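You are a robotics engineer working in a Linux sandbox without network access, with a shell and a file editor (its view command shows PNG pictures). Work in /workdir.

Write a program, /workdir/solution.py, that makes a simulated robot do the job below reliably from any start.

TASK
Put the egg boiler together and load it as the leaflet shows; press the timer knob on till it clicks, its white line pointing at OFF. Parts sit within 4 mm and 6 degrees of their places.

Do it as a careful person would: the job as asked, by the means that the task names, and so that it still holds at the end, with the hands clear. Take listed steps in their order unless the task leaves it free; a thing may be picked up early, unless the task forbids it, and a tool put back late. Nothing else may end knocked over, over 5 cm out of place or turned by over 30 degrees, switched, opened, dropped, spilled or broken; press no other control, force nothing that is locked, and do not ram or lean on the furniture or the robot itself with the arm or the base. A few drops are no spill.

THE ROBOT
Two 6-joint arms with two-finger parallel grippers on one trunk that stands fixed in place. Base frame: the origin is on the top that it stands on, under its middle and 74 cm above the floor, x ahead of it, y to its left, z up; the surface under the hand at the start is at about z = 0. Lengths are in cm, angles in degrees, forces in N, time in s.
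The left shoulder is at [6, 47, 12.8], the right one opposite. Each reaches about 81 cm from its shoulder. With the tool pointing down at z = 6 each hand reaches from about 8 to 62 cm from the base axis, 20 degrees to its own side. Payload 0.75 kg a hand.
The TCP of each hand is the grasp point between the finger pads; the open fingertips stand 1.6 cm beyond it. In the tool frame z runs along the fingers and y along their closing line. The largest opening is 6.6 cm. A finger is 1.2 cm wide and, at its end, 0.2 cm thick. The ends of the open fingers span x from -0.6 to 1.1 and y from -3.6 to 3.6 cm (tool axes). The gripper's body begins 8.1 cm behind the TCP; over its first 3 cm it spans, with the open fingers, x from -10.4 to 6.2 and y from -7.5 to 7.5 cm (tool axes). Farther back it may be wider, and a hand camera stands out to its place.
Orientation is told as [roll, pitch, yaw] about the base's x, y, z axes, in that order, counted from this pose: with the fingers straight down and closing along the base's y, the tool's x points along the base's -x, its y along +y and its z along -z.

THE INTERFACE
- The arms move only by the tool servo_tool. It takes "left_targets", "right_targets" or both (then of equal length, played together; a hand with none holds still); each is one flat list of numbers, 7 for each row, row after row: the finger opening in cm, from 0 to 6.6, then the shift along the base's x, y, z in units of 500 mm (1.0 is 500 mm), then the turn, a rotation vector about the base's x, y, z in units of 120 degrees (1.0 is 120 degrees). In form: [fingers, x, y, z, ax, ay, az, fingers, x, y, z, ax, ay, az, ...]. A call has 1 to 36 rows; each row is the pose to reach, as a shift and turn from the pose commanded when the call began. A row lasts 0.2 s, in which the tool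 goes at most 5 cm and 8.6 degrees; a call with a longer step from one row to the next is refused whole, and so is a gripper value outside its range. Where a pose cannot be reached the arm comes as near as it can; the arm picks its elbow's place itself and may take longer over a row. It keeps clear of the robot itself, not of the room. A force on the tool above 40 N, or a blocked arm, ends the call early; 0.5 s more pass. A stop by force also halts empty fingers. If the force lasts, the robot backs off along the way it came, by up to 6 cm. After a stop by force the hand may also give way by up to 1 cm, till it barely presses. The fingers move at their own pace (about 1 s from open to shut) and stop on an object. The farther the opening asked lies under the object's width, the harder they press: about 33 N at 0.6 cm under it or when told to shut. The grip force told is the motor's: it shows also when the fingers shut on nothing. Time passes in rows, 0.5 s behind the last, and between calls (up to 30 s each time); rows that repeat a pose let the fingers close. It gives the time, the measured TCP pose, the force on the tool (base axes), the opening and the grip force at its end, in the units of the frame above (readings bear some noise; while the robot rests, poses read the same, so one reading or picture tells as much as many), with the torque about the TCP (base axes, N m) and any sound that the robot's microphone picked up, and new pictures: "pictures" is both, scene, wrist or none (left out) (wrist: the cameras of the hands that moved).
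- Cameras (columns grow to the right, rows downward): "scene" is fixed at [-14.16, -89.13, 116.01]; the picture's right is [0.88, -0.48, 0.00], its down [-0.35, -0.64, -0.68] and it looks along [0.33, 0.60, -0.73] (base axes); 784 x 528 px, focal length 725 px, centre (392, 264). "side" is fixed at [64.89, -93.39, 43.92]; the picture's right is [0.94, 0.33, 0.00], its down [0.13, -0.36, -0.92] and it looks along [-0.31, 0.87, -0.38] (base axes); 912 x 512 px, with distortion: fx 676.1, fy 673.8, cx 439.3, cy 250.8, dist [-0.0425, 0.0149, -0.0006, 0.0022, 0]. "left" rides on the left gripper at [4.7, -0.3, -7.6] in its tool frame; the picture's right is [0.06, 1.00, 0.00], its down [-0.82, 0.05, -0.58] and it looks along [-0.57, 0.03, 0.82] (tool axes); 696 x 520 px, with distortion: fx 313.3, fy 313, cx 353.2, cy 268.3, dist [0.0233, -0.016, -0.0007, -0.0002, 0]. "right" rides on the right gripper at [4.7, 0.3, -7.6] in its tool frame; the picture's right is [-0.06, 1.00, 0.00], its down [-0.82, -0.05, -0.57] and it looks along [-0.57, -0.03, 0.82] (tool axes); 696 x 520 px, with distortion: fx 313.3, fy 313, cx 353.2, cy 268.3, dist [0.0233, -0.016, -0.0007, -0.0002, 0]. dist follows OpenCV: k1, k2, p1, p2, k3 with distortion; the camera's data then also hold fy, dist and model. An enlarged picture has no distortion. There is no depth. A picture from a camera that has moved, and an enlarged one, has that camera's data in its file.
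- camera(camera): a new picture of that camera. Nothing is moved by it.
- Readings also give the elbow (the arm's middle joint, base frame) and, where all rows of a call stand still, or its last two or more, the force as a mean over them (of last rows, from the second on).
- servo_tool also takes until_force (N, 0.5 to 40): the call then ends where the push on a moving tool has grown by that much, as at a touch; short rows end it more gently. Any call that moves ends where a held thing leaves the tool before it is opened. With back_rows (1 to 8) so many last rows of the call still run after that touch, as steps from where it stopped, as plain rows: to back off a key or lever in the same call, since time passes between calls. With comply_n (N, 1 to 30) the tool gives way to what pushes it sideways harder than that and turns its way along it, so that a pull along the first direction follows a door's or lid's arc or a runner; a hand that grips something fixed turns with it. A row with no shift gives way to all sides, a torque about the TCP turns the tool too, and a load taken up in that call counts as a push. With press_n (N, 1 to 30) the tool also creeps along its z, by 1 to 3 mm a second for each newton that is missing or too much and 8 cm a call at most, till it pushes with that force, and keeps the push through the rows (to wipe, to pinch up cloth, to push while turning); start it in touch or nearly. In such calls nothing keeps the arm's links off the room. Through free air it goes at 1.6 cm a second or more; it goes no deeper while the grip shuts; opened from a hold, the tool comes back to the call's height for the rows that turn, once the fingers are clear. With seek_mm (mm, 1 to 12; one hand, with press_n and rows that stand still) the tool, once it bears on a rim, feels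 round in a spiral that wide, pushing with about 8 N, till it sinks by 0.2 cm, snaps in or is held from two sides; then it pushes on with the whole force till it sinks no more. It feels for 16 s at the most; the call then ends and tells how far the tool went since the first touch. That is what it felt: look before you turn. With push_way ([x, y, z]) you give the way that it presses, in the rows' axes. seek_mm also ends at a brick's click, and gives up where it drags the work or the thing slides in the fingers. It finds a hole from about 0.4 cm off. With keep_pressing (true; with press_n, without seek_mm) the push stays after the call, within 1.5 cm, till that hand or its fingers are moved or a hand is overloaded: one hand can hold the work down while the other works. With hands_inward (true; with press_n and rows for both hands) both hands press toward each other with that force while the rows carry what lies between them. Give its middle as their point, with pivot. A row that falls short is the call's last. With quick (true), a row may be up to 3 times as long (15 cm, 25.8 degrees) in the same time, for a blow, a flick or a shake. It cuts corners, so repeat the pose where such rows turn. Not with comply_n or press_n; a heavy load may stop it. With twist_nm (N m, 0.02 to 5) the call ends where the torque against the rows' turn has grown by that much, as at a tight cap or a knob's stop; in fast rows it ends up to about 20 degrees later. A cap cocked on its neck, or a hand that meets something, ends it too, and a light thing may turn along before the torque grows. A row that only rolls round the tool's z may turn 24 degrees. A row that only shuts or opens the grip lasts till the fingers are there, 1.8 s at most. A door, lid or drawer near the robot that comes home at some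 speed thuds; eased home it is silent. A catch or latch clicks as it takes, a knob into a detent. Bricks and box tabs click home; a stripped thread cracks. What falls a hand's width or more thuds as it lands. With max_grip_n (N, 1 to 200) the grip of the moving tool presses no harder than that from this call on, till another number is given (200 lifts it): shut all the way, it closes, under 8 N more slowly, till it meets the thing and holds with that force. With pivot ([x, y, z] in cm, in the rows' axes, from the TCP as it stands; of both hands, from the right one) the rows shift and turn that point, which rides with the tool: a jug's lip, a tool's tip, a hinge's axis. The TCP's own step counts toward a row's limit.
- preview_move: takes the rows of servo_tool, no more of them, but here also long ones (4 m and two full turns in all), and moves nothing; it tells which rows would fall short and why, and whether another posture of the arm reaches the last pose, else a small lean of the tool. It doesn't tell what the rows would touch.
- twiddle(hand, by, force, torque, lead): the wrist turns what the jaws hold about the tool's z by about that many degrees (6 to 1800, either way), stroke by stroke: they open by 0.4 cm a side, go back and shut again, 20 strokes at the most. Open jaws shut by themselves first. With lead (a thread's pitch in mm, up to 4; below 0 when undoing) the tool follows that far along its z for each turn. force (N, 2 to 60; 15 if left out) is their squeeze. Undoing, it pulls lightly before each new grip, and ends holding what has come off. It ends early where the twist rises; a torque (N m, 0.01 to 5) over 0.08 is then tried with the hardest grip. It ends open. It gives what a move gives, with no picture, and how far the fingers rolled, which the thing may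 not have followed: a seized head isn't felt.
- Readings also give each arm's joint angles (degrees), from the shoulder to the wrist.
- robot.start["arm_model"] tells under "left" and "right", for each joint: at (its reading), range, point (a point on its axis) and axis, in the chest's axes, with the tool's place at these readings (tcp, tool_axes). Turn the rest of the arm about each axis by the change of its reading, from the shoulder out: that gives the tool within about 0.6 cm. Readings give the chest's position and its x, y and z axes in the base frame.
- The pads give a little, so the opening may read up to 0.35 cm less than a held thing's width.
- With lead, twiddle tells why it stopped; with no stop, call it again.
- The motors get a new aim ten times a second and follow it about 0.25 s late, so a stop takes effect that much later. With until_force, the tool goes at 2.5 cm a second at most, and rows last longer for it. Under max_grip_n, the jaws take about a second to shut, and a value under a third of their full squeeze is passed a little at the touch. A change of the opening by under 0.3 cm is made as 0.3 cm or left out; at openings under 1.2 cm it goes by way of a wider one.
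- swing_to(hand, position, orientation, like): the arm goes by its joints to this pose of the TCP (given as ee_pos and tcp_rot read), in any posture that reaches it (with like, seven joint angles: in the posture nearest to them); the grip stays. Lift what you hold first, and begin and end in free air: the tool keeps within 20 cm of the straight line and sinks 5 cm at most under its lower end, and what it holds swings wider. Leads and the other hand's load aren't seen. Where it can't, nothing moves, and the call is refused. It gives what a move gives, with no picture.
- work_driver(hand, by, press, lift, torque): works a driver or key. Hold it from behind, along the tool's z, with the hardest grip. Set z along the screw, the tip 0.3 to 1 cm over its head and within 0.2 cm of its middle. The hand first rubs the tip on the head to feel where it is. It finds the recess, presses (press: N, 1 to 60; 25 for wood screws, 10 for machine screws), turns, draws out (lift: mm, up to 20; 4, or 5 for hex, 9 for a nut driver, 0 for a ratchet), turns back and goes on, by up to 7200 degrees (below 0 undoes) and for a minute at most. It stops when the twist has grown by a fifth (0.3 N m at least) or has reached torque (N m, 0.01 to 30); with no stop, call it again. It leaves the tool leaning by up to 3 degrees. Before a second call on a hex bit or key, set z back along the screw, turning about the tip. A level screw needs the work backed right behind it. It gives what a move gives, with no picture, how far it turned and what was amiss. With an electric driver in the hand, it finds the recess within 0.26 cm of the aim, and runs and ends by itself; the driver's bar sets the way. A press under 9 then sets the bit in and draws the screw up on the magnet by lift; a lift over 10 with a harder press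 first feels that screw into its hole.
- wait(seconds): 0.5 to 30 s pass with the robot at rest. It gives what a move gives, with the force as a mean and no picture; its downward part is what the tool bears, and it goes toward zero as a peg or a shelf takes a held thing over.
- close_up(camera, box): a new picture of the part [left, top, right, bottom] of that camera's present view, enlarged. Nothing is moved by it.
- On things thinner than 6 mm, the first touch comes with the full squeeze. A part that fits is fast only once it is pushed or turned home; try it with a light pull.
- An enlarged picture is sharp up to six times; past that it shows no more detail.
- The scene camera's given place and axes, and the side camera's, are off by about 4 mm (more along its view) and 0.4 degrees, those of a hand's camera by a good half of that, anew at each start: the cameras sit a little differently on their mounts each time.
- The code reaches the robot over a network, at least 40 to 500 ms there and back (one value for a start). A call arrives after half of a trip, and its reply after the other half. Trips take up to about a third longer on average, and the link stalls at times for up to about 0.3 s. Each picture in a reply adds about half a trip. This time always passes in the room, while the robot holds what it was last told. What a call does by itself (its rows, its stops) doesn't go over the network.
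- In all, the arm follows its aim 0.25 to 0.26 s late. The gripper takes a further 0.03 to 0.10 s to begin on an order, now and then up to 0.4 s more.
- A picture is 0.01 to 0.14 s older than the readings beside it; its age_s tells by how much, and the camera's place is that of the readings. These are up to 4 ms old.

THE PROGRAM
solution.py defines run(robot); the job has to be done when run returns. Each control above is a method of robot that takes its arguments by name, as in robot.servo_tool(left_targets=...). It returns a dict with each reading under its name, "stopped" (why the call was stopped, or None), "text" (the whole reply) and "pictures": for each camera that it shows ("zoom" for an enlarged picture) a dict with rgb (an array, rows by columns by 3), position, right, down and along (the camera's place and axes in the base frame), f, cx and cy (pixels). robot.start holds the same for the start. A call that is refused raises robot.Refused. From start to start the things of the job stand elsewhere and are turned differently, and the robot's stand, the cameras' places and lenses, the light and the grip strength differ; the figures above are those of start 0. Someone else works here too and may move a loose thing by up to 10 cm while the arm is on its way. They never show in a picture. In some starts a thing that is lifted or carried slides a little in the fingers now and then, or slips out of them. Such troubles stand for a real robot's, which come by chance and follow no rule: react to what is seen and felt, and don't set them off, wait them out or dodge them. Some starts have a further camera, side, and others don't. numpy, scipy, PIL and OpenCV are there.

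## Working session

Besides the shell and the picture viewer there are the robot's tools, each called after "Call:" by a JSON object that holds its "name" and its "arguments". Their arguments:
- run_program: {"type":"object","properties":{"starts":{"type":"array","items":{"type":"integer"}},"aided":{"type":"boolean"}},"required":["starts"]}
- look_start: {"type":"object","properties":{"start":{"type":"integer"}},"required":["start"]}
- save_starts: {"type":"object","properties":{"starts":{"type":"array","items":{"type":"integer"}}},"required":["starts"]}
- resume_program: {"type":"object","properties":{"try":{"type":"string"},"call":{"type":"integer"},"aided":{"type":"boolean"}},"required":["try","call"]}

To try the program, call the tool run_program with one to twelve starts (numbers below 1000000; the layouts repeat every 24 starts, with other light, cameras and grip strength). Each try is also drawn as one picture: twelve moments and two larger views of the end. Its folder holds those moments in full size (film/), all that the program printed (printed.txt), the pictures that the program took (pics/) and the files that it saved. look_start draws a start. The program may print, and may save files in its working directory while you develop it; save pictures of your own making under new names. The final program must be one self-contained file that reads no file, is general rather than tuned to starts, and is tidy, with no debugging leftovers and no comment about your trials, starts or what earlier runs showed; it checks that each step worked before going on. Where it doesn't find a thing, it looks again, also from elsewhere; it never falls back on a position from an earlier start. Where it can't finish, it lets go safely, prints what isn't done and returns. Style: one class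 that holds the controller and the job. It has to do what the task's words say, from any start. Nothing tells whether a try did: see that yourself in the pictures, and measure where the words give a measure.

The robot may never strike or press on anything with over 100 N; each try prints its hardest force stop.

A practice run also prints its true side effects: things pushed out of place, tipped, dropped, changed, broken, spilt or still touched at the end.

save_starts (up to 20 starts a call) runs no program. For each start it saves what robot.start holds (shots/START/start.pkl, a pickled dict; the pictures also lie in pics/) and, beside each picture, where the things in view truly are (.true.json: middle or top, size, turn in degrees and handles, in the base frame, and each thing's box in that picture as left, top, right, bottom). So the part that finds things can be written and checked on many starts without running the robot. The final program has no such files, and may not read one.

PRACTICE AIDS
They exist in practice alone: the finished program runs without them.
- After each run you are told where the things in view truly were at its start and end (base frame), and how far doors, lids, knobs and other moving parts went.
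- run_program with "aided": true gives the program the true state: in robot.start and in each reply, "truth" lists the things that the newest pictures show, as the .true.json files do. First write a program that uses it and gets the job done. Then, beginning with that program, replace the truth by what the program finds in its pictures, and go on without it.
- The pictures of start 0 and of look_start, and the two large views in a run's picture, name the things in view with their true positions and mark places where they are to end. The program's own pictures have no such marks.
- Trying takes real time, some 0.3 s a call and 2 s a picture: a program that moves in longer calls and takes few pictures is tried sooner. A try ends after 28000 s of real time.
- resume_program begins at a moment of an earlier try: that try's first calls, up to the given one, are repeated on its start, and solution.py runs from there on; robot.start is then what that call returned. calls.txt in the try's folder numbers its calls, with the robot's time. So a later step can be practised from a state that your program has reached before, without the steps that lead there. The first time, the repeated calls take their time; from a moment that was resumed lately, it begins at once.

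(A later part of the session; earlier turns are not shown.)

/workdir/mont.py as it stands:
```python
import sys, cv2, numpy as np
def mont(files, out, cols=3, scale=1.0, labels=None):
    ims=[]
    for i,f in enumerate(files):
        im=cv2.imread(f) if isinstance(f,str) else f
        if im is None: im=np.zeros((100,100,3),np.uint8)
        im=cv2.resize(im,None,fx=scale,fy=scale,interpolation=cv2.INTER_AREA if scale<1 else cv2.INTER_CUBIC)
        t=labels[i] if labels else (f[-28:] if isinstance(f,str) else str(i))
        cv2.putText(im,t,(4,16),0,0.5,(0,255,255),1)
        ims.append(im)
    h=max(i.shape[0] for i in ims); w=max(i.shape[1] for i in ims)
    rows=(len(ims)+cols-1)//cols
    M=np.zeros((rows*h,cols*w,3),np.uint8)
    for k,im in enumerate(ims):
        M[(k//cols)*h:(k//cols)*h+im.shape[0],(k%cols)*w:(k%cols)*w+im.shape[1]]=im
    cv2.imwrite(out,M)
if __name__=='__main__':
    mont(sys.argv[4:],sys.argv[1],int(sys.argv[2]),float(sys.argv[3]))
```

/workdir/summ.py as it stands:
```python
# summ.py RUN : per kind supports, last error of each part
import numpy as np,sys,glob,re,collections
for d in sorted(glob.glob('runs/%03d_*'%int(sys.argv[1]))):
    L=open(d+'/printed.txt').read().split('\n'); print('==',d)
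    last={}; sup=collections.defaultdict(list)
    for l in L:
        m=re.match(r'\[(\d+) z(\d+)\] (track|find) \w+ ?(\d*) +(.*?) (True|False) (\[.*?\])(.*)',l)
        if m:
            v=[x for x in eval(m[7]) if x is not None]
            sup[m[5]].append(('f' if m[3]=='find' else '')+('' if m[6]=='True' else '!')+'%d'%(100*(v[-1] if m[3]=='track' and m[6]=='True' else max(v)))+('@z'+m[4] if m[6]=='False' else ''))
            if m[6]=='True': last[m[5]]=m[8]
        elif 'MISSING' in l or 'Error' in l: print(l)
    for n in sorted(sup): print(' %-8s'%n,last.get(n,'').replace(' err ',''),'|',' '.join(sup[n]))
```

```bash
cd /workdir; grep -E "^\[4(7|8)[0-9].*track.*cup 2" runs/023_start16/printed.txt | cut -c1-150; cat replay.py; cat rep.py; cat ed.py; python3 summ.py 023 | cut -c1-200
```

```text
[473 z181] track left 181 cup 2 False [0.27, 0.58] err [ 0.67 -0.05 -0.72] tilt 0.4/16
[474 z182] track right182 cup 2 False [0.41, 0.4] err [ 0.68 -0.03 -0.72] tilt 0.5/16
[476 z183] track left 183 cup 2 False [0.27, 0.58] err [ 0.68 -0.02 -0.72] tilt 0.4/16
[477 z184] track right184 cup 2 False [0.3, 0.45] err [ 0.68 -0.01 -0.72] tilt 0.5/16
[479 z185] track left 185 cup 2 False [0.26, 0.58] err [ 0.68 -0.03 -0.72] tilt 0.5/16
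[480 z186] track right186 cup 2 True [0.46] err [ 0.59 -0.11 -0.72] tilt 1.8/16
# replay.py op kind run[:start].. : redo recorded track/find ops with the present code; old -> new support and error
from rep import *
import re,io,contextlib
op,kind=sys.argv[1:3]; V='-v' in sys.argv; rows=[]
for r in [a for a in sys.argv[3:] if a!='-v']:
  p=r.split(':')
  for d in sorted(glob.glob('runs/%03d_start%s'%(int(p[0]),p[1] if len(p)>1 else '*'))):
    R=Run(d); out=[]
    for f in R.fits:
        n=f['name']
        if kind_of(n)!=kind or f['op']!=op or len(f['pre']['snap'])<5: continue
        if len(p)>2 and not int(p[2])<=f['view']['nz']<=int(p[3]): continue
        j=R.set(f); j.sups=[]; v=R.view(f); a=f.get('args',())
        if a: a=([np.r_[s,0][:3] for s in a[0]],)
        res=getattr(EggBoilerJob,op)(j,v,n,*a)
        old=[x for x in f['sups'] if x is not None] or [0]; new=[x for x in j.sups if x is not None] or [0]
        pick=max if op=='find' else (lambda s:s[-1] )
        out.append('%s%d%s>%s%d%s'%('' if f['res'] else '!',100*pick(old),'c' if a else '','' if res else '!',100*pick(new),'' if res else '@%d'%v['nz']))
        if V: print(v['nz'],v['frame'][:5],out[-1],j.sups,j.err(n),j.rel(n) if n in j.local and j.parent[n] and 'base' in j.local else '')
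    print(d[5:],' '.join(out),flush=True)
"""offline replay / overlay helpers"""
import sys, glob, pickle, json, os
sys.path.insert(0,'/workdir')
from core import *
import dev, core
from PIL import Image
from mont import mont
class Fake:
    class Refused(Exception): pass
    def __init__(s,start): s.start=start; s.calls=[]; s.nz=0; s.truth=start.get('truth')
def rundir(r):
    return r if os.path.isdir(str(r)) else glob.glob('/workdir/runs/%03d_*'%int(r))[0]
class Run:
    def __init__(s,r,cls=None):
        s.dir=rundir(r); s.d=pickle.load(open(s.dir+'/rec.pkl','rb')); s.fits=s.d['fits']; s.calls=s.d['calls']
        s.zooms=sorted(glob.glob(s.dir+'/pics/*zoom.png'),key=lambda p:int(os.path.basename(p).split('_')[0]))
        s.job=(cls or dev.Dev)(Fake(s.d['start'])); s.job.keep=False
    def rgb(s,nz): return np.array(Image.open(s.zooms[nz]).convert('RGB'))
    def view(s,f):
        v=dict(f['view']); v['image']=cv2.GaussianBlur(s.rgb(v['nz']).astype(np.float32),(0,0),1); return v
    def set(s,f,post=False,keep=False):
        j=s.job; p=f['pre'] if 'pre' in f else f
        if not keep: j.restore(p['snap'])
        j.joints=dict(p['joints']); j.reading=p['reading']; j.robot.truth=f.get('truth'); j.robot.nz=f['view']['nz']+1 if 'view' in f else 0
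        for k,v in p.get('more',{}).items(): setattr(j,k,v)
        if post: j.parent,j.local,j.offset=(dict(x) for x in f['post'])
        return j
    def sel(s,nz=None,name=None,op=None):
        return [f for f in s.fits if (nz is None or f['view']['nz']==nz) and (name is None or f['name']==name) and (op is None or f['op']==op)]
def draw(job,view,rgb,names=None,k=2,edges=None,grip=False):
    im=cv2.resize(rgb,None,fx=k,fy=k,interpolation=cv2.INTER_CUBIC)
    def dots(px,c):
        for p in px: cv2.circle(im,tuple(((p+.5)*k*16-8).astype(int)),14,c,-1,cv2.LINE_AA,4)
    for n in (job.known() if names is None else names):
        if n not in job.local: continue
        e=job.outline(view,n,job.pose(n))
        if e.shape[1]: dots(job.project(view,moved(job.pose(n),e[0]))[0],(0,255,255) if n!='base' else (255,0,255))
    for pts in edges or []: dots(job.project(view,pts)[0],(255,255,0))
    if grip:
        h=view['frame'].split()[0]
        for b in gripper_blocks(job.reading[h+'_gripper_width'])[:4]:
            px=job.project(view,moved(job.pose(h),b))[0]; H=px[ConvexHull(px).vertices]
            cv2.polylines(im,[((H+.5)*k).astype(np.int32)],True,(255,128,0),1)
    return im
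def save(ims,cols=2,out='/workdir/view/a.png',labels=None,width=1600):
    h=max(i.shape[0] for i in ims); w=max(i.shape[1] for i in ims); rows=-(-len(ims)//cols)
    M=np.zeros((rows*h,cols*w,3),np.uint8)
    for i,im in enumerate(ims):
        M[i//cols*h:i//cols*h+im.shape[0],i%cols*w:i%cols*w+im.shape[1]]=im
    s=min(1,width/M.shape[1]); M=cv2.resize(M,None,fx=s,fy=s,interpolation=cv2.INTER_AREA)
    for i,l in enumerate(labels or []): cv2.putText(M,str(l),(int(i%cols*w*s)+4,int(i//cols*h*s)+16),0,.55,(255,255,0),1,cv2.LINE_AA)
    Image.fromarray(M).save(out)
if __name__=='__main__':
    # rep.py RUN cols nz nz ... : overlays of the state after the last fit on each zoom
    R=Run(sys.argv[1]); ims=[]; L=[]
    for nz in sys.argv[3:]:
        pre=nz.endswith('p'); nz=int(nz.rstrip('p')); fs=R.sel(nz)
        if not fs: ims.append(cv2.resize(R.rgb(nz),None,fx=2,fy=2)); L.append('z%d'%nz); continue
        f=fs[0 if pre else -1]; j=R.set(f,post=not pre); ims.append(draw(j,R.view(f),R.rgb(nz))); L.append('z%d %s %s'%(nz,f['view']['frame'][:5],[(g['name'],g['res']) for g in fs][:4]))
    save(ims,int(sys.argv[2]),labels=L)
if os.path.exists('/workdir/view/a.png'): os.remove('/workdir/view/a.png')
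def diag(d,nz,name,S=600):
    """refit with the present code; red = no edge, yellow = offset to the found edge"""
    R=Run(d); f=R.sel(nz,name)[0]; j=R.set(f); v=R.view(f); j.enough=lambda n:-1; j.shown=lambda *a:1; j.sups=[]
    getattr(EggBoilerJob,f['op'])(j,v,name,*f.get('args',())); T=j.pose(name); print(nz,name,j.sups,j.err(name))
    e=j.outline(v,name,T); px,out,_=j.trace(v,T,e); tg,st=j.edges(v,px,out,e,6); im=cv2.resize(R.rgb(nz),None,fx=3,fy=3,interpolation=cv2.INTER_CUBIC)
    r=int((px.max(0)-px.min(0)).max()*1.7); w=max(2,r//150)
    for p,t,s in zip(px,tg,st):
        cv2.circle(im,tuple(((p+.5)*3).astype(int)),w,(255,0,0) if s<.4 else (0,255,255),-1)
        if s>=.4: cv2.line(im,tuple(((p+.5)*3).astype(int)),tuple(((t+.5)*3).astype(int)),(255,255,0),w)
    c=((px.max(0)+px.min(0))*1.5).astype(int); im=im[max(c[1]-r,0):c[1]+r,max(c[0]-r,0):c[0]+r]; k=S/max(im.shape[:2])
    return cv2.resize(im,None,fx=k,fy=k,interpolation=cv2.INTER_AREA if k<1 else cv2.INTER_CUBIC)
"""tiny edit helpers: from ed import *; load('core.py'); rep(a,b); swap(start,end,new); store()"""
S={}
def load(f): S['f']=f; S['s']=open(f).read()
def rep(a,b,n=1):
    assert S['s'].count(a)==n,(a,S['s'].count(a)); S['s']=S['s'].replace(a,b)
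def swap(start,end,new):
    s=S['s']; assert s.count(start)==1,(start,s.count(start)); i=s.index(start); k=s.index(end,i); S['s']=s[:i]+new+s[k:]
def store(): open(S['f'],'w').write(S['s'])
== runs/023_start0
 base     [ 0.23  0.1  -0.02] tilt 0.2/0 yaw 0.4 | f89 f89 84 57 66 64 63 84 68 52 82 88 55 80 86 73 88 71 85 72 75 74 65 68 63 46 75 70 72 74 70 73 71 85 72 71 73 69 70 71 71 78 68 74 63 70 64 48 65 
 cup 1    [ 0.17  0.18 -0.03] tilt 0.6/0 | f93 f92 91 80 68 66 92 92 84 80 83 77 84 91 85
 cup 2    [ 0.24  0.15 -0.03] tilt 0.6/0 | f85 f86 79 81 87 74 91 77 90 89 82 87 87 85 88 86 91 91 88 93 87
 cup rack [0.14 0.16 0.02] tilt 0.2/0 yaw 0.3 | f88 f!54@z7 f69 f!34@z19 f!51@z21 f!33@z f90 f90 84 78 79 91 71 88 73 88 77 89 74 87 86 89 89 94 66 95 48 95 55
 dish     [ 0.27  0.13 -0.02] tilt 0.2/0 | f!37@z7 f!38@z21 f!41@z f!87@z f84 f83 85 86 85 71 83 81 82 84 72 86 76
 egg 1    [0.24 0.24 0.07] tilt 0.3/0 | f!49@z1 f89 f87 86 84 86 81 86 87 63 88 69 89 84 93 88 92 88
 egg 2    [0.18 0.21 0.05] tilt 0.8/1 | f!49@z1 f88 f87 87 89 88 84 93 86 93 86 93 77 93 89
 egg 3    [0.2  0.16 0.01] tilt 1.5/1 | f!49@z1 f!41@z7 f90 f88 90 89 89 89 77 89 82 90 70 93 77 93 92 92 90 89 88 92 91 92 91 92 91
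 egg 4    [0.27 0.19 0.07] tilt 0.6/0 | f!49@z1 f!41@z7 f89 f88 90 89 87 92 83 92 83 92 78 94 79 93 92 89 89 !19@z 90 !43@z 92 88 91 89 91 89 91 89 90 90 91 90
 egg rack [0.21 0.21 0.04] tilt 0.2/0 yaw 0.2 | f!95@z1 f95 f94 89 87 88 85 81 85 83 85 64 79 71 80 66 77 68 79 71 82 69 78 67 46 68 48 54 48 64 76 50 75 49 74 53 76 65 75 70 75 76 70 77 76 60 74 46 7
 knob     [0.13 0.13 0.03] tilt 0.5/0 yaw -0.1 | f!37@z1 f!37@z7 f84 f87 84 87 80 90 90 91 89 89 86 90 90 90 89 88 92 92 91 89 89
 lid      [0.21 0.17 0.09] tilt 0.1/0 | f79 f80 67 68 56 69 70 80 80 56 64 49 67 56 65 61 64
 ring     [ 0.23  0.07 -0.02] tilt 0.0/0 | f!36@z1 f!75@z7 f75 f74 76 43 33 76 77 74 63 25 71 53 83 50 80 51 69 69 65 56 64 76 59 45 61 34 85 86 74
== runs/023_start15
 base     [ 0.79  0.13 -0.02] tilt 0.1/0 yaw 0.7 | f90 f90 87 77 56 61 53 72 59 52 82 62 37 61 37 66 42 89 34 84 56 85 52 85 74 84 60 84 84 77 82 84 63 85 44 84 42 89 50 74 57 59 62 84 55 44 81 78 42 
 cup 1    [ 0.77  0.08 -0.05] tilt 0.8/0 | f91 f91 54 90 80 90 89 86 89 84 87 84 83 75 91 92 92 92
 cup 2    [ 0.75  0.21 -0.05] tilt 1.0/0 | f80 f91 67 88 86 81 89 88 90 90 90 85 79 81 66 88 78 87 80
 cup rack [ 0.74  0.21 -0.  ] tilt 0.2/0 yaw 0.9 | f56 f!35@z2 f!91@z8 f!45@z17 f!48@z20 f91 f91 84 83 91 62 80 61 83 79 92 73 86 83 93 87 94 95 71 95 63 94 60
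 dish     [ 0.68  0.1  -0.  ] tilt 0.2/0 | f!31@z20 f!43@z f!89@z f85 f84 85 88 84 71 90 88 88 89 87 84 81
 egg 1    [0.74 0.21 0.03] tilt 0.7/0 | f!51@z1 f87 f86 85 78 87 80 83 87 82 88 85 88 88 93 90 93 90 93 91 93 90
 egg 2    [0.72 0.13 0.03] tilt 1.2/1 | f!51@z1 f84 f77 76 86 80 82 83 61 82 65 !5@z143 54 92 92 93 92 89 57 88 85 89 90 91 86 93 91 93 90 92 90 93 90 93
 egg 3    [0.66 0.2  0.03] tilt 0.9/1 | f!51@z1 f!43@z8 f91 f91 91 88 f92 f90 90 89 88 76 91 73 91 69 93 93 92
 egg 4    [0.66 0.14 0.04] tilt 0.5/0 | f!51@z1 f!43@z8 f87 f83 87 84 85 87 91 89 91 92 93 92 93 92 93
 egg rack [0.72 0.15 0.03] tilt 0.1/0 yaw 0.0 | f!50@z1 f95 f94 86 87 91 87 87 85 85 70 69 71 74 51 65 !47@z141 60 67 75 66 61 73 44 76 65 76 45 75 65 66 66 66 60 64 63 59 62 74 62 68 70 43 !60@z 63 6
 knob     [0.58 0.07 0.03] tilt 0.5/0 yaw 0.4 | f92 f93 92 83 85 89 93 89 90 89 91 91 90 92 87 90 89 92 88 89 90 92 93 90 87 91 90 92 88 92 89 89 83 81 84 89 78 87 76 91 70 92 75 91 71 89 89 86 86 84 
 lid      [0.76 0.2  0.03] tilt 0.2/0 | f59 f69 47 44 61 69 78 85 48 73 52 76 64 78 66 64
 ring     [ 0.71  0.19 -0.04] tilt 0.2/0 | f!52@z1 f66 f63 47 31 61 69 67 60 44 63 63 67 62 76 59 71 74 64 54 62 80 57 51 56 47 80 82 87
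== runs/023_start16
 base     [ 0.16 -0.16 -0.06] tilt 0.1/0 yaw 0.2 | f88 f84 86 75 81 57 80 57 68 61 57 82 70 84 81 86 69 89 70 89 70 74 72 65 73 64 71 73 67 70 68 71 56 75 52 78 60 77 71 74 78 55 67 71 77 70 73 73 68 
 cup 1    [ 0.22 -0.15 -0.08] tilt 0.3/0 | f87 f91 91 91 93 79 75 92 92 77 68 83 70 79 75 !44@z 92 82 90 89 f78 f93 92 91 91 80 91 89
 cup 2    [ 0.59 -0.11 -0.72] tilt 1.8/16 | f77 f91 90 64 88 88 92 89 79 78 89 89 79 62 85 80 81 81 89 92 88 92 85 !57@z181 !41@z !57@z183 !45@z !57@z185 46
 cup rack [0.23 0.01 0.01] tilt 0.3/0 yaw 0.7 | f64 f!56@z2 f!31@z11 f!43@z19 f!48@z f89 f90 82 82 91 67 80 66 82 64 86 69 82 68 83 73 !0@z162 91 68 92 50 60
 dish     [ 0.2  -0.31 -0.02] tilt 0.3/0 | f!46@z7 f!53@z19 f!44@z f!85@z f83 f85 84 86 82 59 78 81 78 85 70 84 79
 egg 1    [ 0.24 -0.02  0.01] tilt 0.6/1 | f!37@z1 f86 f84 82 84 77 81 81 79 84 78 84 85 91 92 91 92 91 92
 egg 2    [ 0.11 -0.08 -0.02] tilt 0.8/1 | f!37@z1 f85 f83 78 79 78 84 83 88 86 88 85 87 92 90 92 90 92 90 92
 egg 3    [ 0.2  -0.01 -0.03] tilt 0.4/1 | f!37@z1 f!34@z7 f88 f87 !8@z108 f88 f87 85 80 75 93 86 91 83 92 57 92 87 92 90 83 89 86 89 89 91 87 92 91
 egg 4    [ 0.26 -0.06  0.02] tilt 0.8/1 | f!37@z1 f!34@z7 f81 f88 88 87 84 83 f90 f89 88 83 83 89 !0@z 87 86 88 90 90 91 88 92 88 91 89 91 89 91
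 egg rack [ 0.16 -0.07 -0.01] tilt 0.2/0 yaw 0.2 | f!94@z1 f94 f94 90 87 87 86 84 82 85 83 73 72 77 74 75 74 !44@z78 72 56 !60@z 48 63 69 80 71 67 73 80 74 78 71 73 56 72 49 68 53 65 57 69 61 68 73 64
 knob     [ 0.08 -0.23  0.05] tilt 1.4/0 yaw -1.2 | f!43@z7 f67 f86 76 79 84 82 86 83 87 87 90 88 89 91 91 90 90 88 89 91 91 92 88 89
 lid      [ 0.14 -0.16  0.06] tilt 0.2/0 | f83 f76 69 71 79 80 78 53 72 63 73 61 67 67 80
 ring     [ 0.11 -0.2  -0.05] tilt 0.2/0 | f!38@z1 f!75@z7 f!76@z11 f78 f79 !22@z 69 73 65 62 49 62 65 67 60 82 61 66 70 66 59 67 83 63 51 63 45 79 82 82
== runs/023_start18
 base     [ 0.15 -0.49 -0.01] tilt 0.4/0 yaw -1.1 | f89 f88 84 54 82 56 84 67 77 55 83 82 86 77 86 72 83 72 74 66 64 60 63 59 71 60 59 42 70 71 69 63 73 55 73 68 71 72 64 60 76 68 73 65 72 69 74 68 72
 cup 1    [ 0.07 -0.51 -0.01] tilt 1.0/0 | f90 f89 73 79 90 88 91 92 61 91 90 83 84 85 84 85 86 92 92 88 92 88
 cup 2    [ 0.11 -0.48  0.05] tilt 1.3/0 | f91 f91 63 91 79 80 80 56 91 91 90 85 59 82 72 85 91 80
 cup rack [-0.02 -0.47  0.06] tilt 0.4/0 yaw -1.0 | f90 f!48@z2 f!34@z24 f90 f90 86 85 84 91 69 87 70 87 82 94 81 84 84 82 87 94 67 94 59 94 65
 dish     [ 0.05 -0.55  0.01] tilt 0.1/0 | f!34@z1 f!33@z23 f!46@z24 f78 f81 80 77 74 66 84 80 80 86 85 84 79
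 egg 1    [-0.02 -0.58  0.05] tilt 0.5/0 | f!41@z1 f89 f88 88 85 87 84 83 86 89 90 89 90 67 90 92 90 91 79 83 88 89 89 90 89 91 91 91 91 91 91 91
 egg 2    [ 0.16 -0.58  0.09] tilt 0.8/0 | f!41@z1 f88 f87 88 88 89 87 83 82 73 84 79 85 88 92 89 92 89 92 89
 egg 3    [ 0.03 -0.65  0.04] tilt 2.0/2 | f!41@z1 f86 f85 86 62 89 84 81 87 !30@z 82 !48@z 78 69 91 90 91 89 90 91 91 90 90 90 91 90
 egg 4    [ 0.11 -0.55  0.01] tilt 0.7/1 | f!41@z1 f!35@z8 f88 f87 88 87 87 86 89 88 86 89 84 93 90 93 93 92 92 89 92 86 92 75 93 87
 egg rack [-0.01 -0.57  0.03] tilt 0.7/0 yaw -1.3 | f!95@z1 f95 f94 89 88 87 86 83 87 85 80 84 85 84 65 71 76 77 49 76 !42@z76 72 !35@z78 56 74 66 51 66 52 !45@z 52 67 53 80 50 !59@z 74 76 78 70 82 72
 knob     [-0.01 -0.5  -0.04] tilt 0.9/0 yaw -0.7 | f94 f91 92 86 88 84 87 87 88 91 79 90 75 91 70 90 88
 lid      [-0.01 -0.5   0.12] tilt 0.5/0 | f82 f83 77 60 69 68 69 79 50 63 48 59 60 62 65 70
 ring     [ 0.1  -0.55  0.  ] tilt 0.5/0 | f76 f76 73 39 79 81 83 71 53 68 59 67 59 67 59 67 57 83 57 70 72 65 64 66 76 63 46 68 42 83 83 82
== runs/023_start21
 base     [-0.34  0.1  -0.02] tilt 0.3/0 yaw 0.3 | f88 f88 90 57 88 52 87 55 71 49 86 85 85 77 90 70 78 72 79 68 67 55 69 64 63 72 63 68 72 69 77 67 77 74 77 62 78 76 77 78 79 86 79 78 79 76 78 62 76 
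 cup 1    [-0.34  0.24 -0.02] tilt 0.6/0 | f91 f92 88 82 85 91 91 90 81 74 89 90 87 81 82 87 87 77
 cup 2    [-0.29  0.08  0.  ] tilt 0.6/0 | f79 f91 75 79 87 79 88 80 88 90 90 84 85 85 84 88 82 93 92 90 92 90
 cup rack [-0.32  0.14  0.05] tilt 0.2/0 yaw 0.3 | f!45@z1 f!54@z6 f65 f56 f!43@z f91 f92 86 86 85 92 62 80 61 83 76 92 78 83 86 77 89 91 94 77 94 54 50 84 49
 dish     [-0.57  0.15  0.  ] tilt 0.2/0 | f!49@z6 f55 f!53@z21 f!33@z f!89@z f86 f79 85 88 84 62 88 83 89 87 91 85 80
 egg 1    [-0.38  0.2   0.05] tilt 0.3/0 | f!37@z1 f89 f87 88 85 89 86 87 89 89 90 92 93 92 93 91 93
 egg 2    [-0.4   0.25  0.05] tilt 0.6/1 | f!37@z1 f88 f87 88 89 85 87 92 88 92 87 92 84 93 92
 egg 3    [-0.32  0.2   0.06] tilt 2.2/2 | f!37@z1 f!54@z6 f91 f90 90 90 87 92 85 92 88 92 78 92 91 91 89 88 86 72 88 72 86 91 91 92 90 92 91 92 90 92
 egg 4    [-0.33  0.24  0.  ] tilt 1.4/1 | f!37@z1 f!54@z6 f89 f89 90 88 86 86 77 87 77 88 86 92 93 92 93
 egg rack [-0.37  0.23  0.03] tilt 0.1/0 yaw 0.1 | f!95@z1 f95 f94 86 85 89 82 88 83 89 57 83 81 88 68 84 68 80 72 78 64 80 60 56 73 80 70 82 !42@z86 83 !41@z88 80 46 79 73 80 65 79 !43@z99 70 66 79 5
 knob     [-0.57 -0.   -0.03] tilt 0.5/0 yaw 0.5 | f!41@z1 f!37@z6 f82 f92 88 88 89 89 86 86 84 85 88 75 91 73 89 71 89 90
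 lid      [-0.39  0.11  0.12] tilt 0.4/0 | f84 f72 72 75 79 83 85 88 56 74 56 70 60 73 67 73
 ring     [-0.31  0.03 -0.01] tilt 0.2/0 | f!82@z6 f77 f75 81 56 79 79 73 68 48 69 66 73 64 85 64 77 79 69 64 69 86 66 55 68 43 87 84 89
== runs/023_start27
 base     [ 0.03  0.08 -0.04] tilt 0.3/0 yaw 0.8 | f87 f87 88 81 65 75 75 73 71 56 83 81 84 67 84 73 86 67 78 59 67 50 67 59 77 69 76 61 76 55 78 60 79 72 78 80 63 80 60 63 51 56 72 66 81 62 79 61 79 
 cup 1    [-0.01  0.23 -0.05] tilt 0.7/0 | f92 f91 50 93 93 88 91 91 90 83 91 77 88 84 90 87
 cup 2    [ 0.04  0.1  -0.03] tilt 0.7/0 | f86 f91 73 78 86 90 89 83 91 89 88 74 73 92 76 91 79 93 91 91 91 90
 cup rack [-0.07  0.2  -0.03] tilt 0.3/0 yaw 1.2 | f73 f!40@z7 f!45@z24 f!42@z f90 f92 86 84 83 91 65 83 59 84 65 89 60 85 82 85 88 93 70 94 53 94 60
 dish     [-0.12  0.17 -0.03] tilt 0.2/0 | f!37@z f87 f78 86 88 86 43 84 82 85 78 83 82 80
 egg 1    [-0.08  0.21  0.03] tilt 3.1/3 | f!36@z1 f86 f84 84 84 87 85 79 90 92 91 90 90 79 92 91
 egg 2    [-0.05  0.15  0.02] tilt 0.1/0 | f!36@z1 f85 f82 79 74 88 83 80 87 90 90 89 89 91 93 93 93 93 70 93 86 93 86 93 85 93 90 93 89 93
 egg 3    [-0.01  0.31  0.04] tilt 2.1/2 | f!36@z1 f85 f83 82 73 89 88 83 83 69 85 68 87 92 92 93 92 92
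 egg 4    [-0.01  0.26  0.05] tilt 0.2/1 | f!36@z1 f!38@z7 f86 f84 86 86 81 84 80 73 65 50 80 92 89 87 82 85 55 91 78 90 84 91 87 93 88 92 88 93 87 92 88 92
 egg rack [0.   0.23 0.  ] tilt 0.4/0 yaw 0.7 | f!94@z1 f94 f94 87 78 84 90 82 86 80 84 62 50 67 79 !32@z70 78 !30@z72 81 !33@z74 82 65 80 72 59 73 56 73 69 70 50 57 78 56 73 49 !38@z 49 !55@z 56 !57@
 knob     [-0.15  0.01 -0.01] tilt 0.8/0 yaw 0.8 | f93 f90 85 90 93 89 86 89 90 84 80 83 75 87 73 88 90
 lid      [0.02 0.23 0.05] tilt 0.3/0 | f!34@z1 f70 f66 66 55 83 83 82 55 76 60 75 60 72 64 72
 ring     [ 0.05  0.11 -0.05] tilt 0.1/0 | f!75@z7 f71 f71 66 51 75 77 71 39 32 48 65 67 56 79 61 71 73 66 55 67 79 65 59 80 86 87 87
== runs/023_start29
 base     [ 0.21  0.06 -0.05] tilt 0.3/0 yaw 0.0 | f89 f!89@z3 f90 f88 88 80 65 75 67 82 61 83 66 77 56 72 87 62 41 57 48 53 42 87 42 81 86 75 88 67 86 53 80 61 69 62 68 57 65 70 69 42 80 71 74 62 73 
 cup 1    [ 0.24  0.23 -0.05] tilt 0.8/0 | f93 f92 85 90 82 88 87 92 93 93 82 79 83 74 90 92 80
 cup 2    [ 0.19  0.1  -0.04] tilt 0.2/0 | f76 f92 84 90 80 85 84 85 91 91 80 82 86 79 84 84 92 93 91 93 90
 cup rack [ 0.18  0.2  -0.02] tilt 0.4/0 yaw -0.6 | f62 f!43@z2 f56 f!50@z9 f!42@z19 f!33@z21 f!52@z22 f!31@z f91 f92 85 !1@z f91 f92 86 86 91 64 87 70 87 60 94 62 83 80 86 87 94 73 94 57 53
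 dish     [0.13 0.06 0.03] tilt 0.4/0 | f!52@z7 f!88@z f85 f88 87 89 84 50 87 81 90 86 91 86 83
 egg 1    [0.11 0.16 0.06] tilt 0.3/0 | f!40@z1 f88 f86 86 85 89 86 82 91 91 91 91 90 91 92 93 92 94 92 94
 egg 2    [0.15 0.08 0.04] tilt 0.1/0 | f!40@z1 f!35@z7 f89 f86 87 82 86 91 71 91 73 92 49 94 92 93 92 89 86 65 85 !38@z 86 65 91 92 91 92 90 93 91 93
 egg 3    [ 0.23  0.12 -0.01] tilt 0.9/1 | f!40@z1 f!35@z7 f88 f87 89 88 85 88 66 90 63 90 85 93 92 92 90
 egg 4    [0.09 0.2  0.03] tilt 0.3/1 | f!40@z1 f!35@z7 f85 f87 88 87 85 94 85 93 88 93 93 91
 egg rack [ 0.1  0.2 -0. ] tilt 0.1/0 yaw -0.5 | f!63@z1 f95 f95 88 86 81 76 88 79 86 71 84 78 86 67 68 74 81 46 79 !40@z89 80 !33@z91 82 74 82 80 81 !40@z100 79 67 80 68 78 57 80 69 81 !52@z113 80 54
 knob     [0.03 0.14 0.02] tilt 0.8/0 yaw 0.3 | f94 f91 90 91 89 91 91 92 92 90 91 90 92 90 91 89 92 89 90 90 92 92 88 87 89 89 89 89 89 91 88
 lid      [0.23 0.06 0.03] tilt 0.3/0 | f86 f80 74 79 83 82 85 88 56 70 57 72 59 71 64 68
 ring     [ 0.17  0.04 -0.07] tilt 0.4/0 | f!83@z7 f80 f78 85 34 86 84 82 64 38 60 61 66 56 79 56 66 69 65 48 65 86 66 56 71 35 81 81 86
== runs/023_start30
 base     [ 0.03 -0.14 -0.05] tilt 0.1/0 yaw -0.1 | f80 f79 81 59 84 49 73 57 77 66 80 49 80 61 36 59 33 61 34 82 41 75 80 67 69 65 67 67 72 53 63 57 57 !46@z71 72 70 63 74 53 73 53 72 61 69 66 90 67 
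 cup 1    [-0.06 -0.21 -0.01] tilt 0.2/0 | f91 f90 83 89 90 90 !0@z 77 91 91 81 56 83 55 82 65 91 90 84 88 89 74 77 85 72 77 83 92 90 85 87 87 72 88 72 84 67 78 80 87 86 84 92 93 93 92 90 93 84 93 92 
 cup 2    [-0.01 -0.11 -0.  ] tilt 1.0/0 | f!91@z1 f!77@z8 f77 f89 54 75 61 92 92 88 77 79 86 81 87 91 85 91 84
 cup rack [-0.19 -0.06  0.  ] tilt 0.2/0 yaw -2.6 | f89 f84 89 83 62 67 89 81 56 81 66 92 85 80 85 93 83 94 92 93 76 78 84 92 94 94 74 49 94 43 77 93 93 85 94 60 66
 dish     [ 0.04 -0.31 -0.01] tilt 0.1/0 | f!39@z22 f86 f82 84 86 81 84 74 49 57 81 69 80 61 80 76
 egg 1    [-0.12 -0.28  0.02] tilt 0.2/0 | f!39@z1 f87 f86 86 87 84 85 85 85 86 92 92 92 93 92 92
 egg 2    [ 0.06 -0.28  0.03] tilt 0.4/0 | f!39@z1 f87 f86 85 80 86 81 83 84 49 89 74 90 70 93 70 92 68
 egg 3    [ 0.01 -0.22  0.02] tilt 2.3/3 | f!39@z1 f!39@z8 f87 f84 88 85 85 92 91 92 89 92 63 93 91
 egg 4    [ 0.02 -0.32  0.03] tilt 0.8/1 | f!39@z1 f!39@z8 f86 f85 86 85 83 91 86 88 60 91 71 93 90 92 92 90 79 !30@z 74 !39@z 71 57 91 74 91 76 91 78 91 78
 egg rack [-0.06 -0.21 -0.  ] tilt 0.1/0 yaw -0.7 | f69 f!53@z2 f94 f94 83 82 84 78 81 77 79 49 80 76 80 66 77 66 77 71 80 74 79 66 84 67 81 50 77 67 77 67 79 70 72 68 65 69 73 !48@z111 69 !46@z113 69
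 knob     [-0.08 -0.19 -0.02] tilt 0.7/0 yaw -0.2 | f93 f91 79 72 80 90 89 89 92 89 90 88 86 78 91 74 91 72 87 88 91 92 89 91 86 90 86 90 91 82 90
 lid      [-0.03 -0.24  0.05] tilt 0.2/0 | f63 f63 43 49 59 77 74 82 60 63 49 73 53 77 60 66
 ring     [-0.04 -0.18 -0.05] tilt 0.1/0 | f77 f73 38 75 75 76 68 38 68 59 73 64 78 62 69 72 48 65 70 54 64 44 66 72 73 86
== runs/023_start32
 base     [ 0.56 -0.01 -0.04] tilt 0.1/0 yaw 0.4 | f90 f88 90 84 84 85 73 64 80 75 78 68 77 77 82 87 75 87 69 81 73 73 80 63 72 61 69 66 67 71 49 70 54 69 55 59 69 62 75 68 76 67 81 70 69 61 76 61 63 
 cup 1    [ 0.61 -0.01 -0.01] tilt 0.6/0 | f90 f91 51 84 89 69 90 90 88 78 80 83 82 83 !0@z 81 82 83 89 88
 cup 2    [ 0.59 -0.09 -0.01] tilt 0.6/0 | f73 f90 59 71 57 88 75 78 64 84 88 85 76 74 87 79 88 72 87 91 88 91 83
 cup rack [0.49 0.03 0.03] tilt 0.1/0 yaw 0.1 | f90 f!41@z2 f!41@z7 f!50@z23 f88 f88 83 78 77 87 59 82 65 83 87 90 78 82 77 84 82 94 69 89 !42@z 95 44 80 94 46
 dish     [ 0.49  0.13 -0.04] tilt 0.1/0 | f!87@z f83 f82 82 83 79 49 85 86 85 86 87 83 66
 egg 1    [ 0.55  0.04 -0.01] tilt 1.6/1 | f!41@z1 f87 f85 82 59 83 80 44 47 64 86 57 83 83 92 71 91 72
 egg 2    [0.5  0.07 0.04] tilt 2.4/3 | f!41@z1 f86 f85 85 80 88 84 81 85 90 86 89 89 87 92 88
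 egg 3    [0.48 0.01 0.02] tilt 0.6/0 | f!41@z1 f85 f83 69 85 80 81 90 90 91 90 91 90 91 89 91
 egg 4    [0.53 0.07 0.03] tilt 0.4/0 | f!41@z1 f!39@z7 f86 f85 86 85 82 88 77 85 87 87 72 92 85 92 91 86 89 84 88 80 87 69 92 80 86 78 81 47 89 72 89 77 90 73 91 87 68 88 70 86 67
 egg rack [0.49 0.04 0.01] tilt 0.3/0 yaw -0.3 | f!94@z1 f94 f94 86 87 87 87 84 81 83 82 72 83 67 77 !43@z69 80 !35@z71 79 !39@z73 80 62 77 55 77 59 76 62 77 61 79 61 73 59 63 57 70 57 73 53 79 50 76 
 knob     [0.35 0.13 0.04] tilt 1.1/0 yaw 0.1 | f93 f89 83 78 85 85 83 89 86 86 89 84 73 84 73 84 65 89 90
 lid      [ 0.49 -0.04  0.02] tilt 0.1/0 | f47 f60 35 43 37 68 74 69 44 62 42 60 42 56 56 64
 ring     [ 0.54 -0.04 -0.03] tilt 0.1/0 | f!53@z1 f!70@z7 f52 f55 64 25 64 66 64 63 46 56 53 66 50 64 56 62 62 56 31 54 66 51 !31@z 60 24 76 76 75
== runs/023_start34
[201 z89] MISSING egg 4
[239 z113] MISSING egg 4
[274 z134] MISSING egg 4
 base     [ 0.26  0.25 -0.04] tilt 0.2/0 yaw 0.8 | f89 f86 87 89 91 63 65 71 61 78 46 69 85 81 90 73 91 67 90 73 76 72 68 64 68 44 74 71 68 64 64 52 83 78 84 78 78 79 82 73 70 82 78
 cup 1    [ 0.13  0.45 -0.15] tilt 0.6/0 | f93 f91 93 89 87 86 90 86 89 90 88 90 85 88 92 88 !0@z 78 93 93 83 89 87
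 cup 2    [ 0.15  0.49 -0.18] tilt 0.8/0 | f80 f91 80 74 91 80 89 84 85 84 79 92 90 85 80 86 91 90 86 92 92 74 91 81 86 91 84
 cup rack [0.33 0.13 0.06] tilt 0.3/0 yaw -0.0 | f65 f!53@z8 f!38@z22 f!41@z f90 f92 86 79 86 90 85 85 74 89 89 86
 dish     [ 0.32  0.39 -0.05] tilt 0.2/0 | f!47@z22 f!31@z f!88@z f84 f82 82 86 76 !37@z46 84 84 87 84 86 83 79
 egg 1    [-0.08  0.38 -0.  ] tilt 0.2/0 | f!47@z1 f88 f86 85 85 86 86 86 86 84 57 55 61 56 87 86 85
 egg 2    [-0.1   0.29  0.  ] tilt 0.3/0 | f!47@z1 f88 f87 88 84 87 87 87 71 60 87 88 86
 egg 3    [-0.2   0.19  0.12] tilt 100.6/101 | f!47@z1 f!50@z8 f91 f90 90 91 75 59 90
 egg 4    [-0.25  0.19  0.15] tilt 87.3/87 | f!47@z1 f!50@z8 f84 f89 89 88 87 f!48@z68 f!34@z69 f!46@z70 f!53@z71 f!44@z72 f!40@z75 f!40@z78 f!39@z80 f!50@z82 f!37@z f!45@z f!60@z f!49@z f!33@z f!34@z
 egg rack [ 0.33  0.41 -0.  ] tilt 0.2/0 yaw 0.5 | f!95@z1 f94 f94 88 87 87 89 83 87 82 86 70 61 75 83
 knob     [0.11 0.27 0.06] tilt 1.0/0 yaw 0.4 | f94 f90 94 90 88 93 92 90 86 86 89 86 74 81 87 90
 lid      [ 0.56  0.48 -0.02] tilt 0.7/0 | f75 f78 69 76 76 !4@z f78 f79 39 52 40 49 52 78 68 39 51
 ring     [-0.04  0.57  0.07] tilt 4.2/4 | f!78@z8 f77 f79 76 57 53 76 48 54 36 39 34 75 75 59 49
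== runs/023_start41
 base     [-0.22 -0.13  0.01] tilt 0.1/0 yaw -0.1 | f88 f86 !24@z f88 f85 60 72 69 71 71 67 69 78 72 70 70 67 72 69 65 66 71 71 71 71 75 57 74 61 73 63 74 61 74 67 72 60 78 59 37 64 48 69 42 63 36 71 
 cup 1    [-0.06 -0.25 -0.19] tilt 0.3/0 | f92 f91 86 83 78 77
 cup 2    [-0.05 -0.39 -0.04] tilt 0.3/0 | f91 f90 82 74 87 87 78 89 86 83
 cup rack [-0.89 -0.49  0.28] tilt 0.6/0 yaw -0.8 | f!88@z1 f!43@z7 f!39@z17 f56 f!90@z f89 f90 86
 dish     [-1.12 -0.5  -0.03] tilt 0.2/0 | f!37@z21 f!86@z f82 f81
 egg 1    [-0.57 -0.96  0.08] tilt 0.4/0 | f!32@z1 f87 f85 85 81
 egg 2    [-0.24 -0.97  0.14] tilt 0.3/0 | f!32@z1 f87 f85 86 85
 egg 3    [-0.28 -0.21  0.06] tilt 87.1/87 | f!32@z1 f!34@z7 f86 f83
 egg 4    [-0.69 -0.39  0.02] tilt 0.3/0 | f!32@z1 f!34@z7 f86 f85
 egg rack [-0.89 -0.92  0.12] tilt 0.4/0 yaw -2.3 | f!94@z1 f94 f93 88
 knob     [-0.17 -0.26  0.16] tilt 1.3/0 yaw -0.6 | f91 f90 80 84 79 87 82 86 90 90 89 80 84 74 82 79 85 80 86 88 88 82 77 78 77 79 80 76 84 85 89 88 88 81 79 78 82 86 88 87 77 84 76 83 78 83 76 84 76
 lid      [-0.61 -0.67  0.36] tilt 0.9/0 | f75 f77 60 54 64
 ring     [ 0.16 -0.37  0.  ] tilt 5.2/5 | f!72@z7 f66 f68 68 56 43
== runs/023_start9
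 base     [ 2.42  0.77 -0.03] tilt 0.2/0 yaw 0.3 | f91 f89 40 34 52 62 35 61 !37@z 74 !27@z 68 !21@z 79 !28@z 77 !37@z 77 !26@z 78 !22@z 76 !26@z 50 !7@z 72 !26@z 69 !37@z 76 !26@z
 cup 1    [ 2.09  1.32 -0.13] tilt 0.2/0 | f93 f92 90 63 88 65 49
 cup 2    [ 1.    1.06 -0.05] tilt 0.4/0 | f92 f91 89 73 82 91 82 47 76 82
 cup rack [1.13 0.69 0.06] tilt 0.3/0 yaw -2.1 | f68 f!51@z2 f!42@z6 f!46@z20 f90 f67 f61
 dish     [ 0.83 -1.62  0.76] tilt 0.4/0 | f!45@z1 f!38@z20 f!34@z f83 f76
 egg 1    [1.31 1.17 0.12] tilt 0.4/0 | f!36@z1 f87 f87 86 84
 egg 2    [1.29 1.35 0.14] tilt 0.4/0 | f!36@z1 f82 f84 84
 egg 3    [0.78 1.49 0.12] tilt 89.1/89 | f!36@z1 f!50@z6 f89 f90
 egg 4    [1.15 0.98 0.12] tilt 0.5/0 | f!36@z1 f!50@z6 f88 f88
 egg rack [ 1.29  1.52 -0.07] tilt 0.4/0 yaw 1.5 | f!95@z1 f95 f87
 knob     [0.99 0.21 0.13] tilt 1.5/0 yaw -0.3 | f!36@z1 f!32@z6 f!31@z11 f!42@z15 f88 f86 74 65 84 91 !59@z37 88 !4@z39 83 f91 f91 83 82 86 !10@z48 76 f87 f91 91 91 91 !44@z57 89 f92 f91 90 89 88 !15
 lid      [1.02 0.38 0.35] tilt 4.7/0 | f70 f66 62 !33@z f46 f56 !34@z f50 f56
 ring     [1.36 1.21 0.25] tilt 0.7/0 | f!77@z1 f!83@z6 f!82@z11 f81 f78 71 47 42
```

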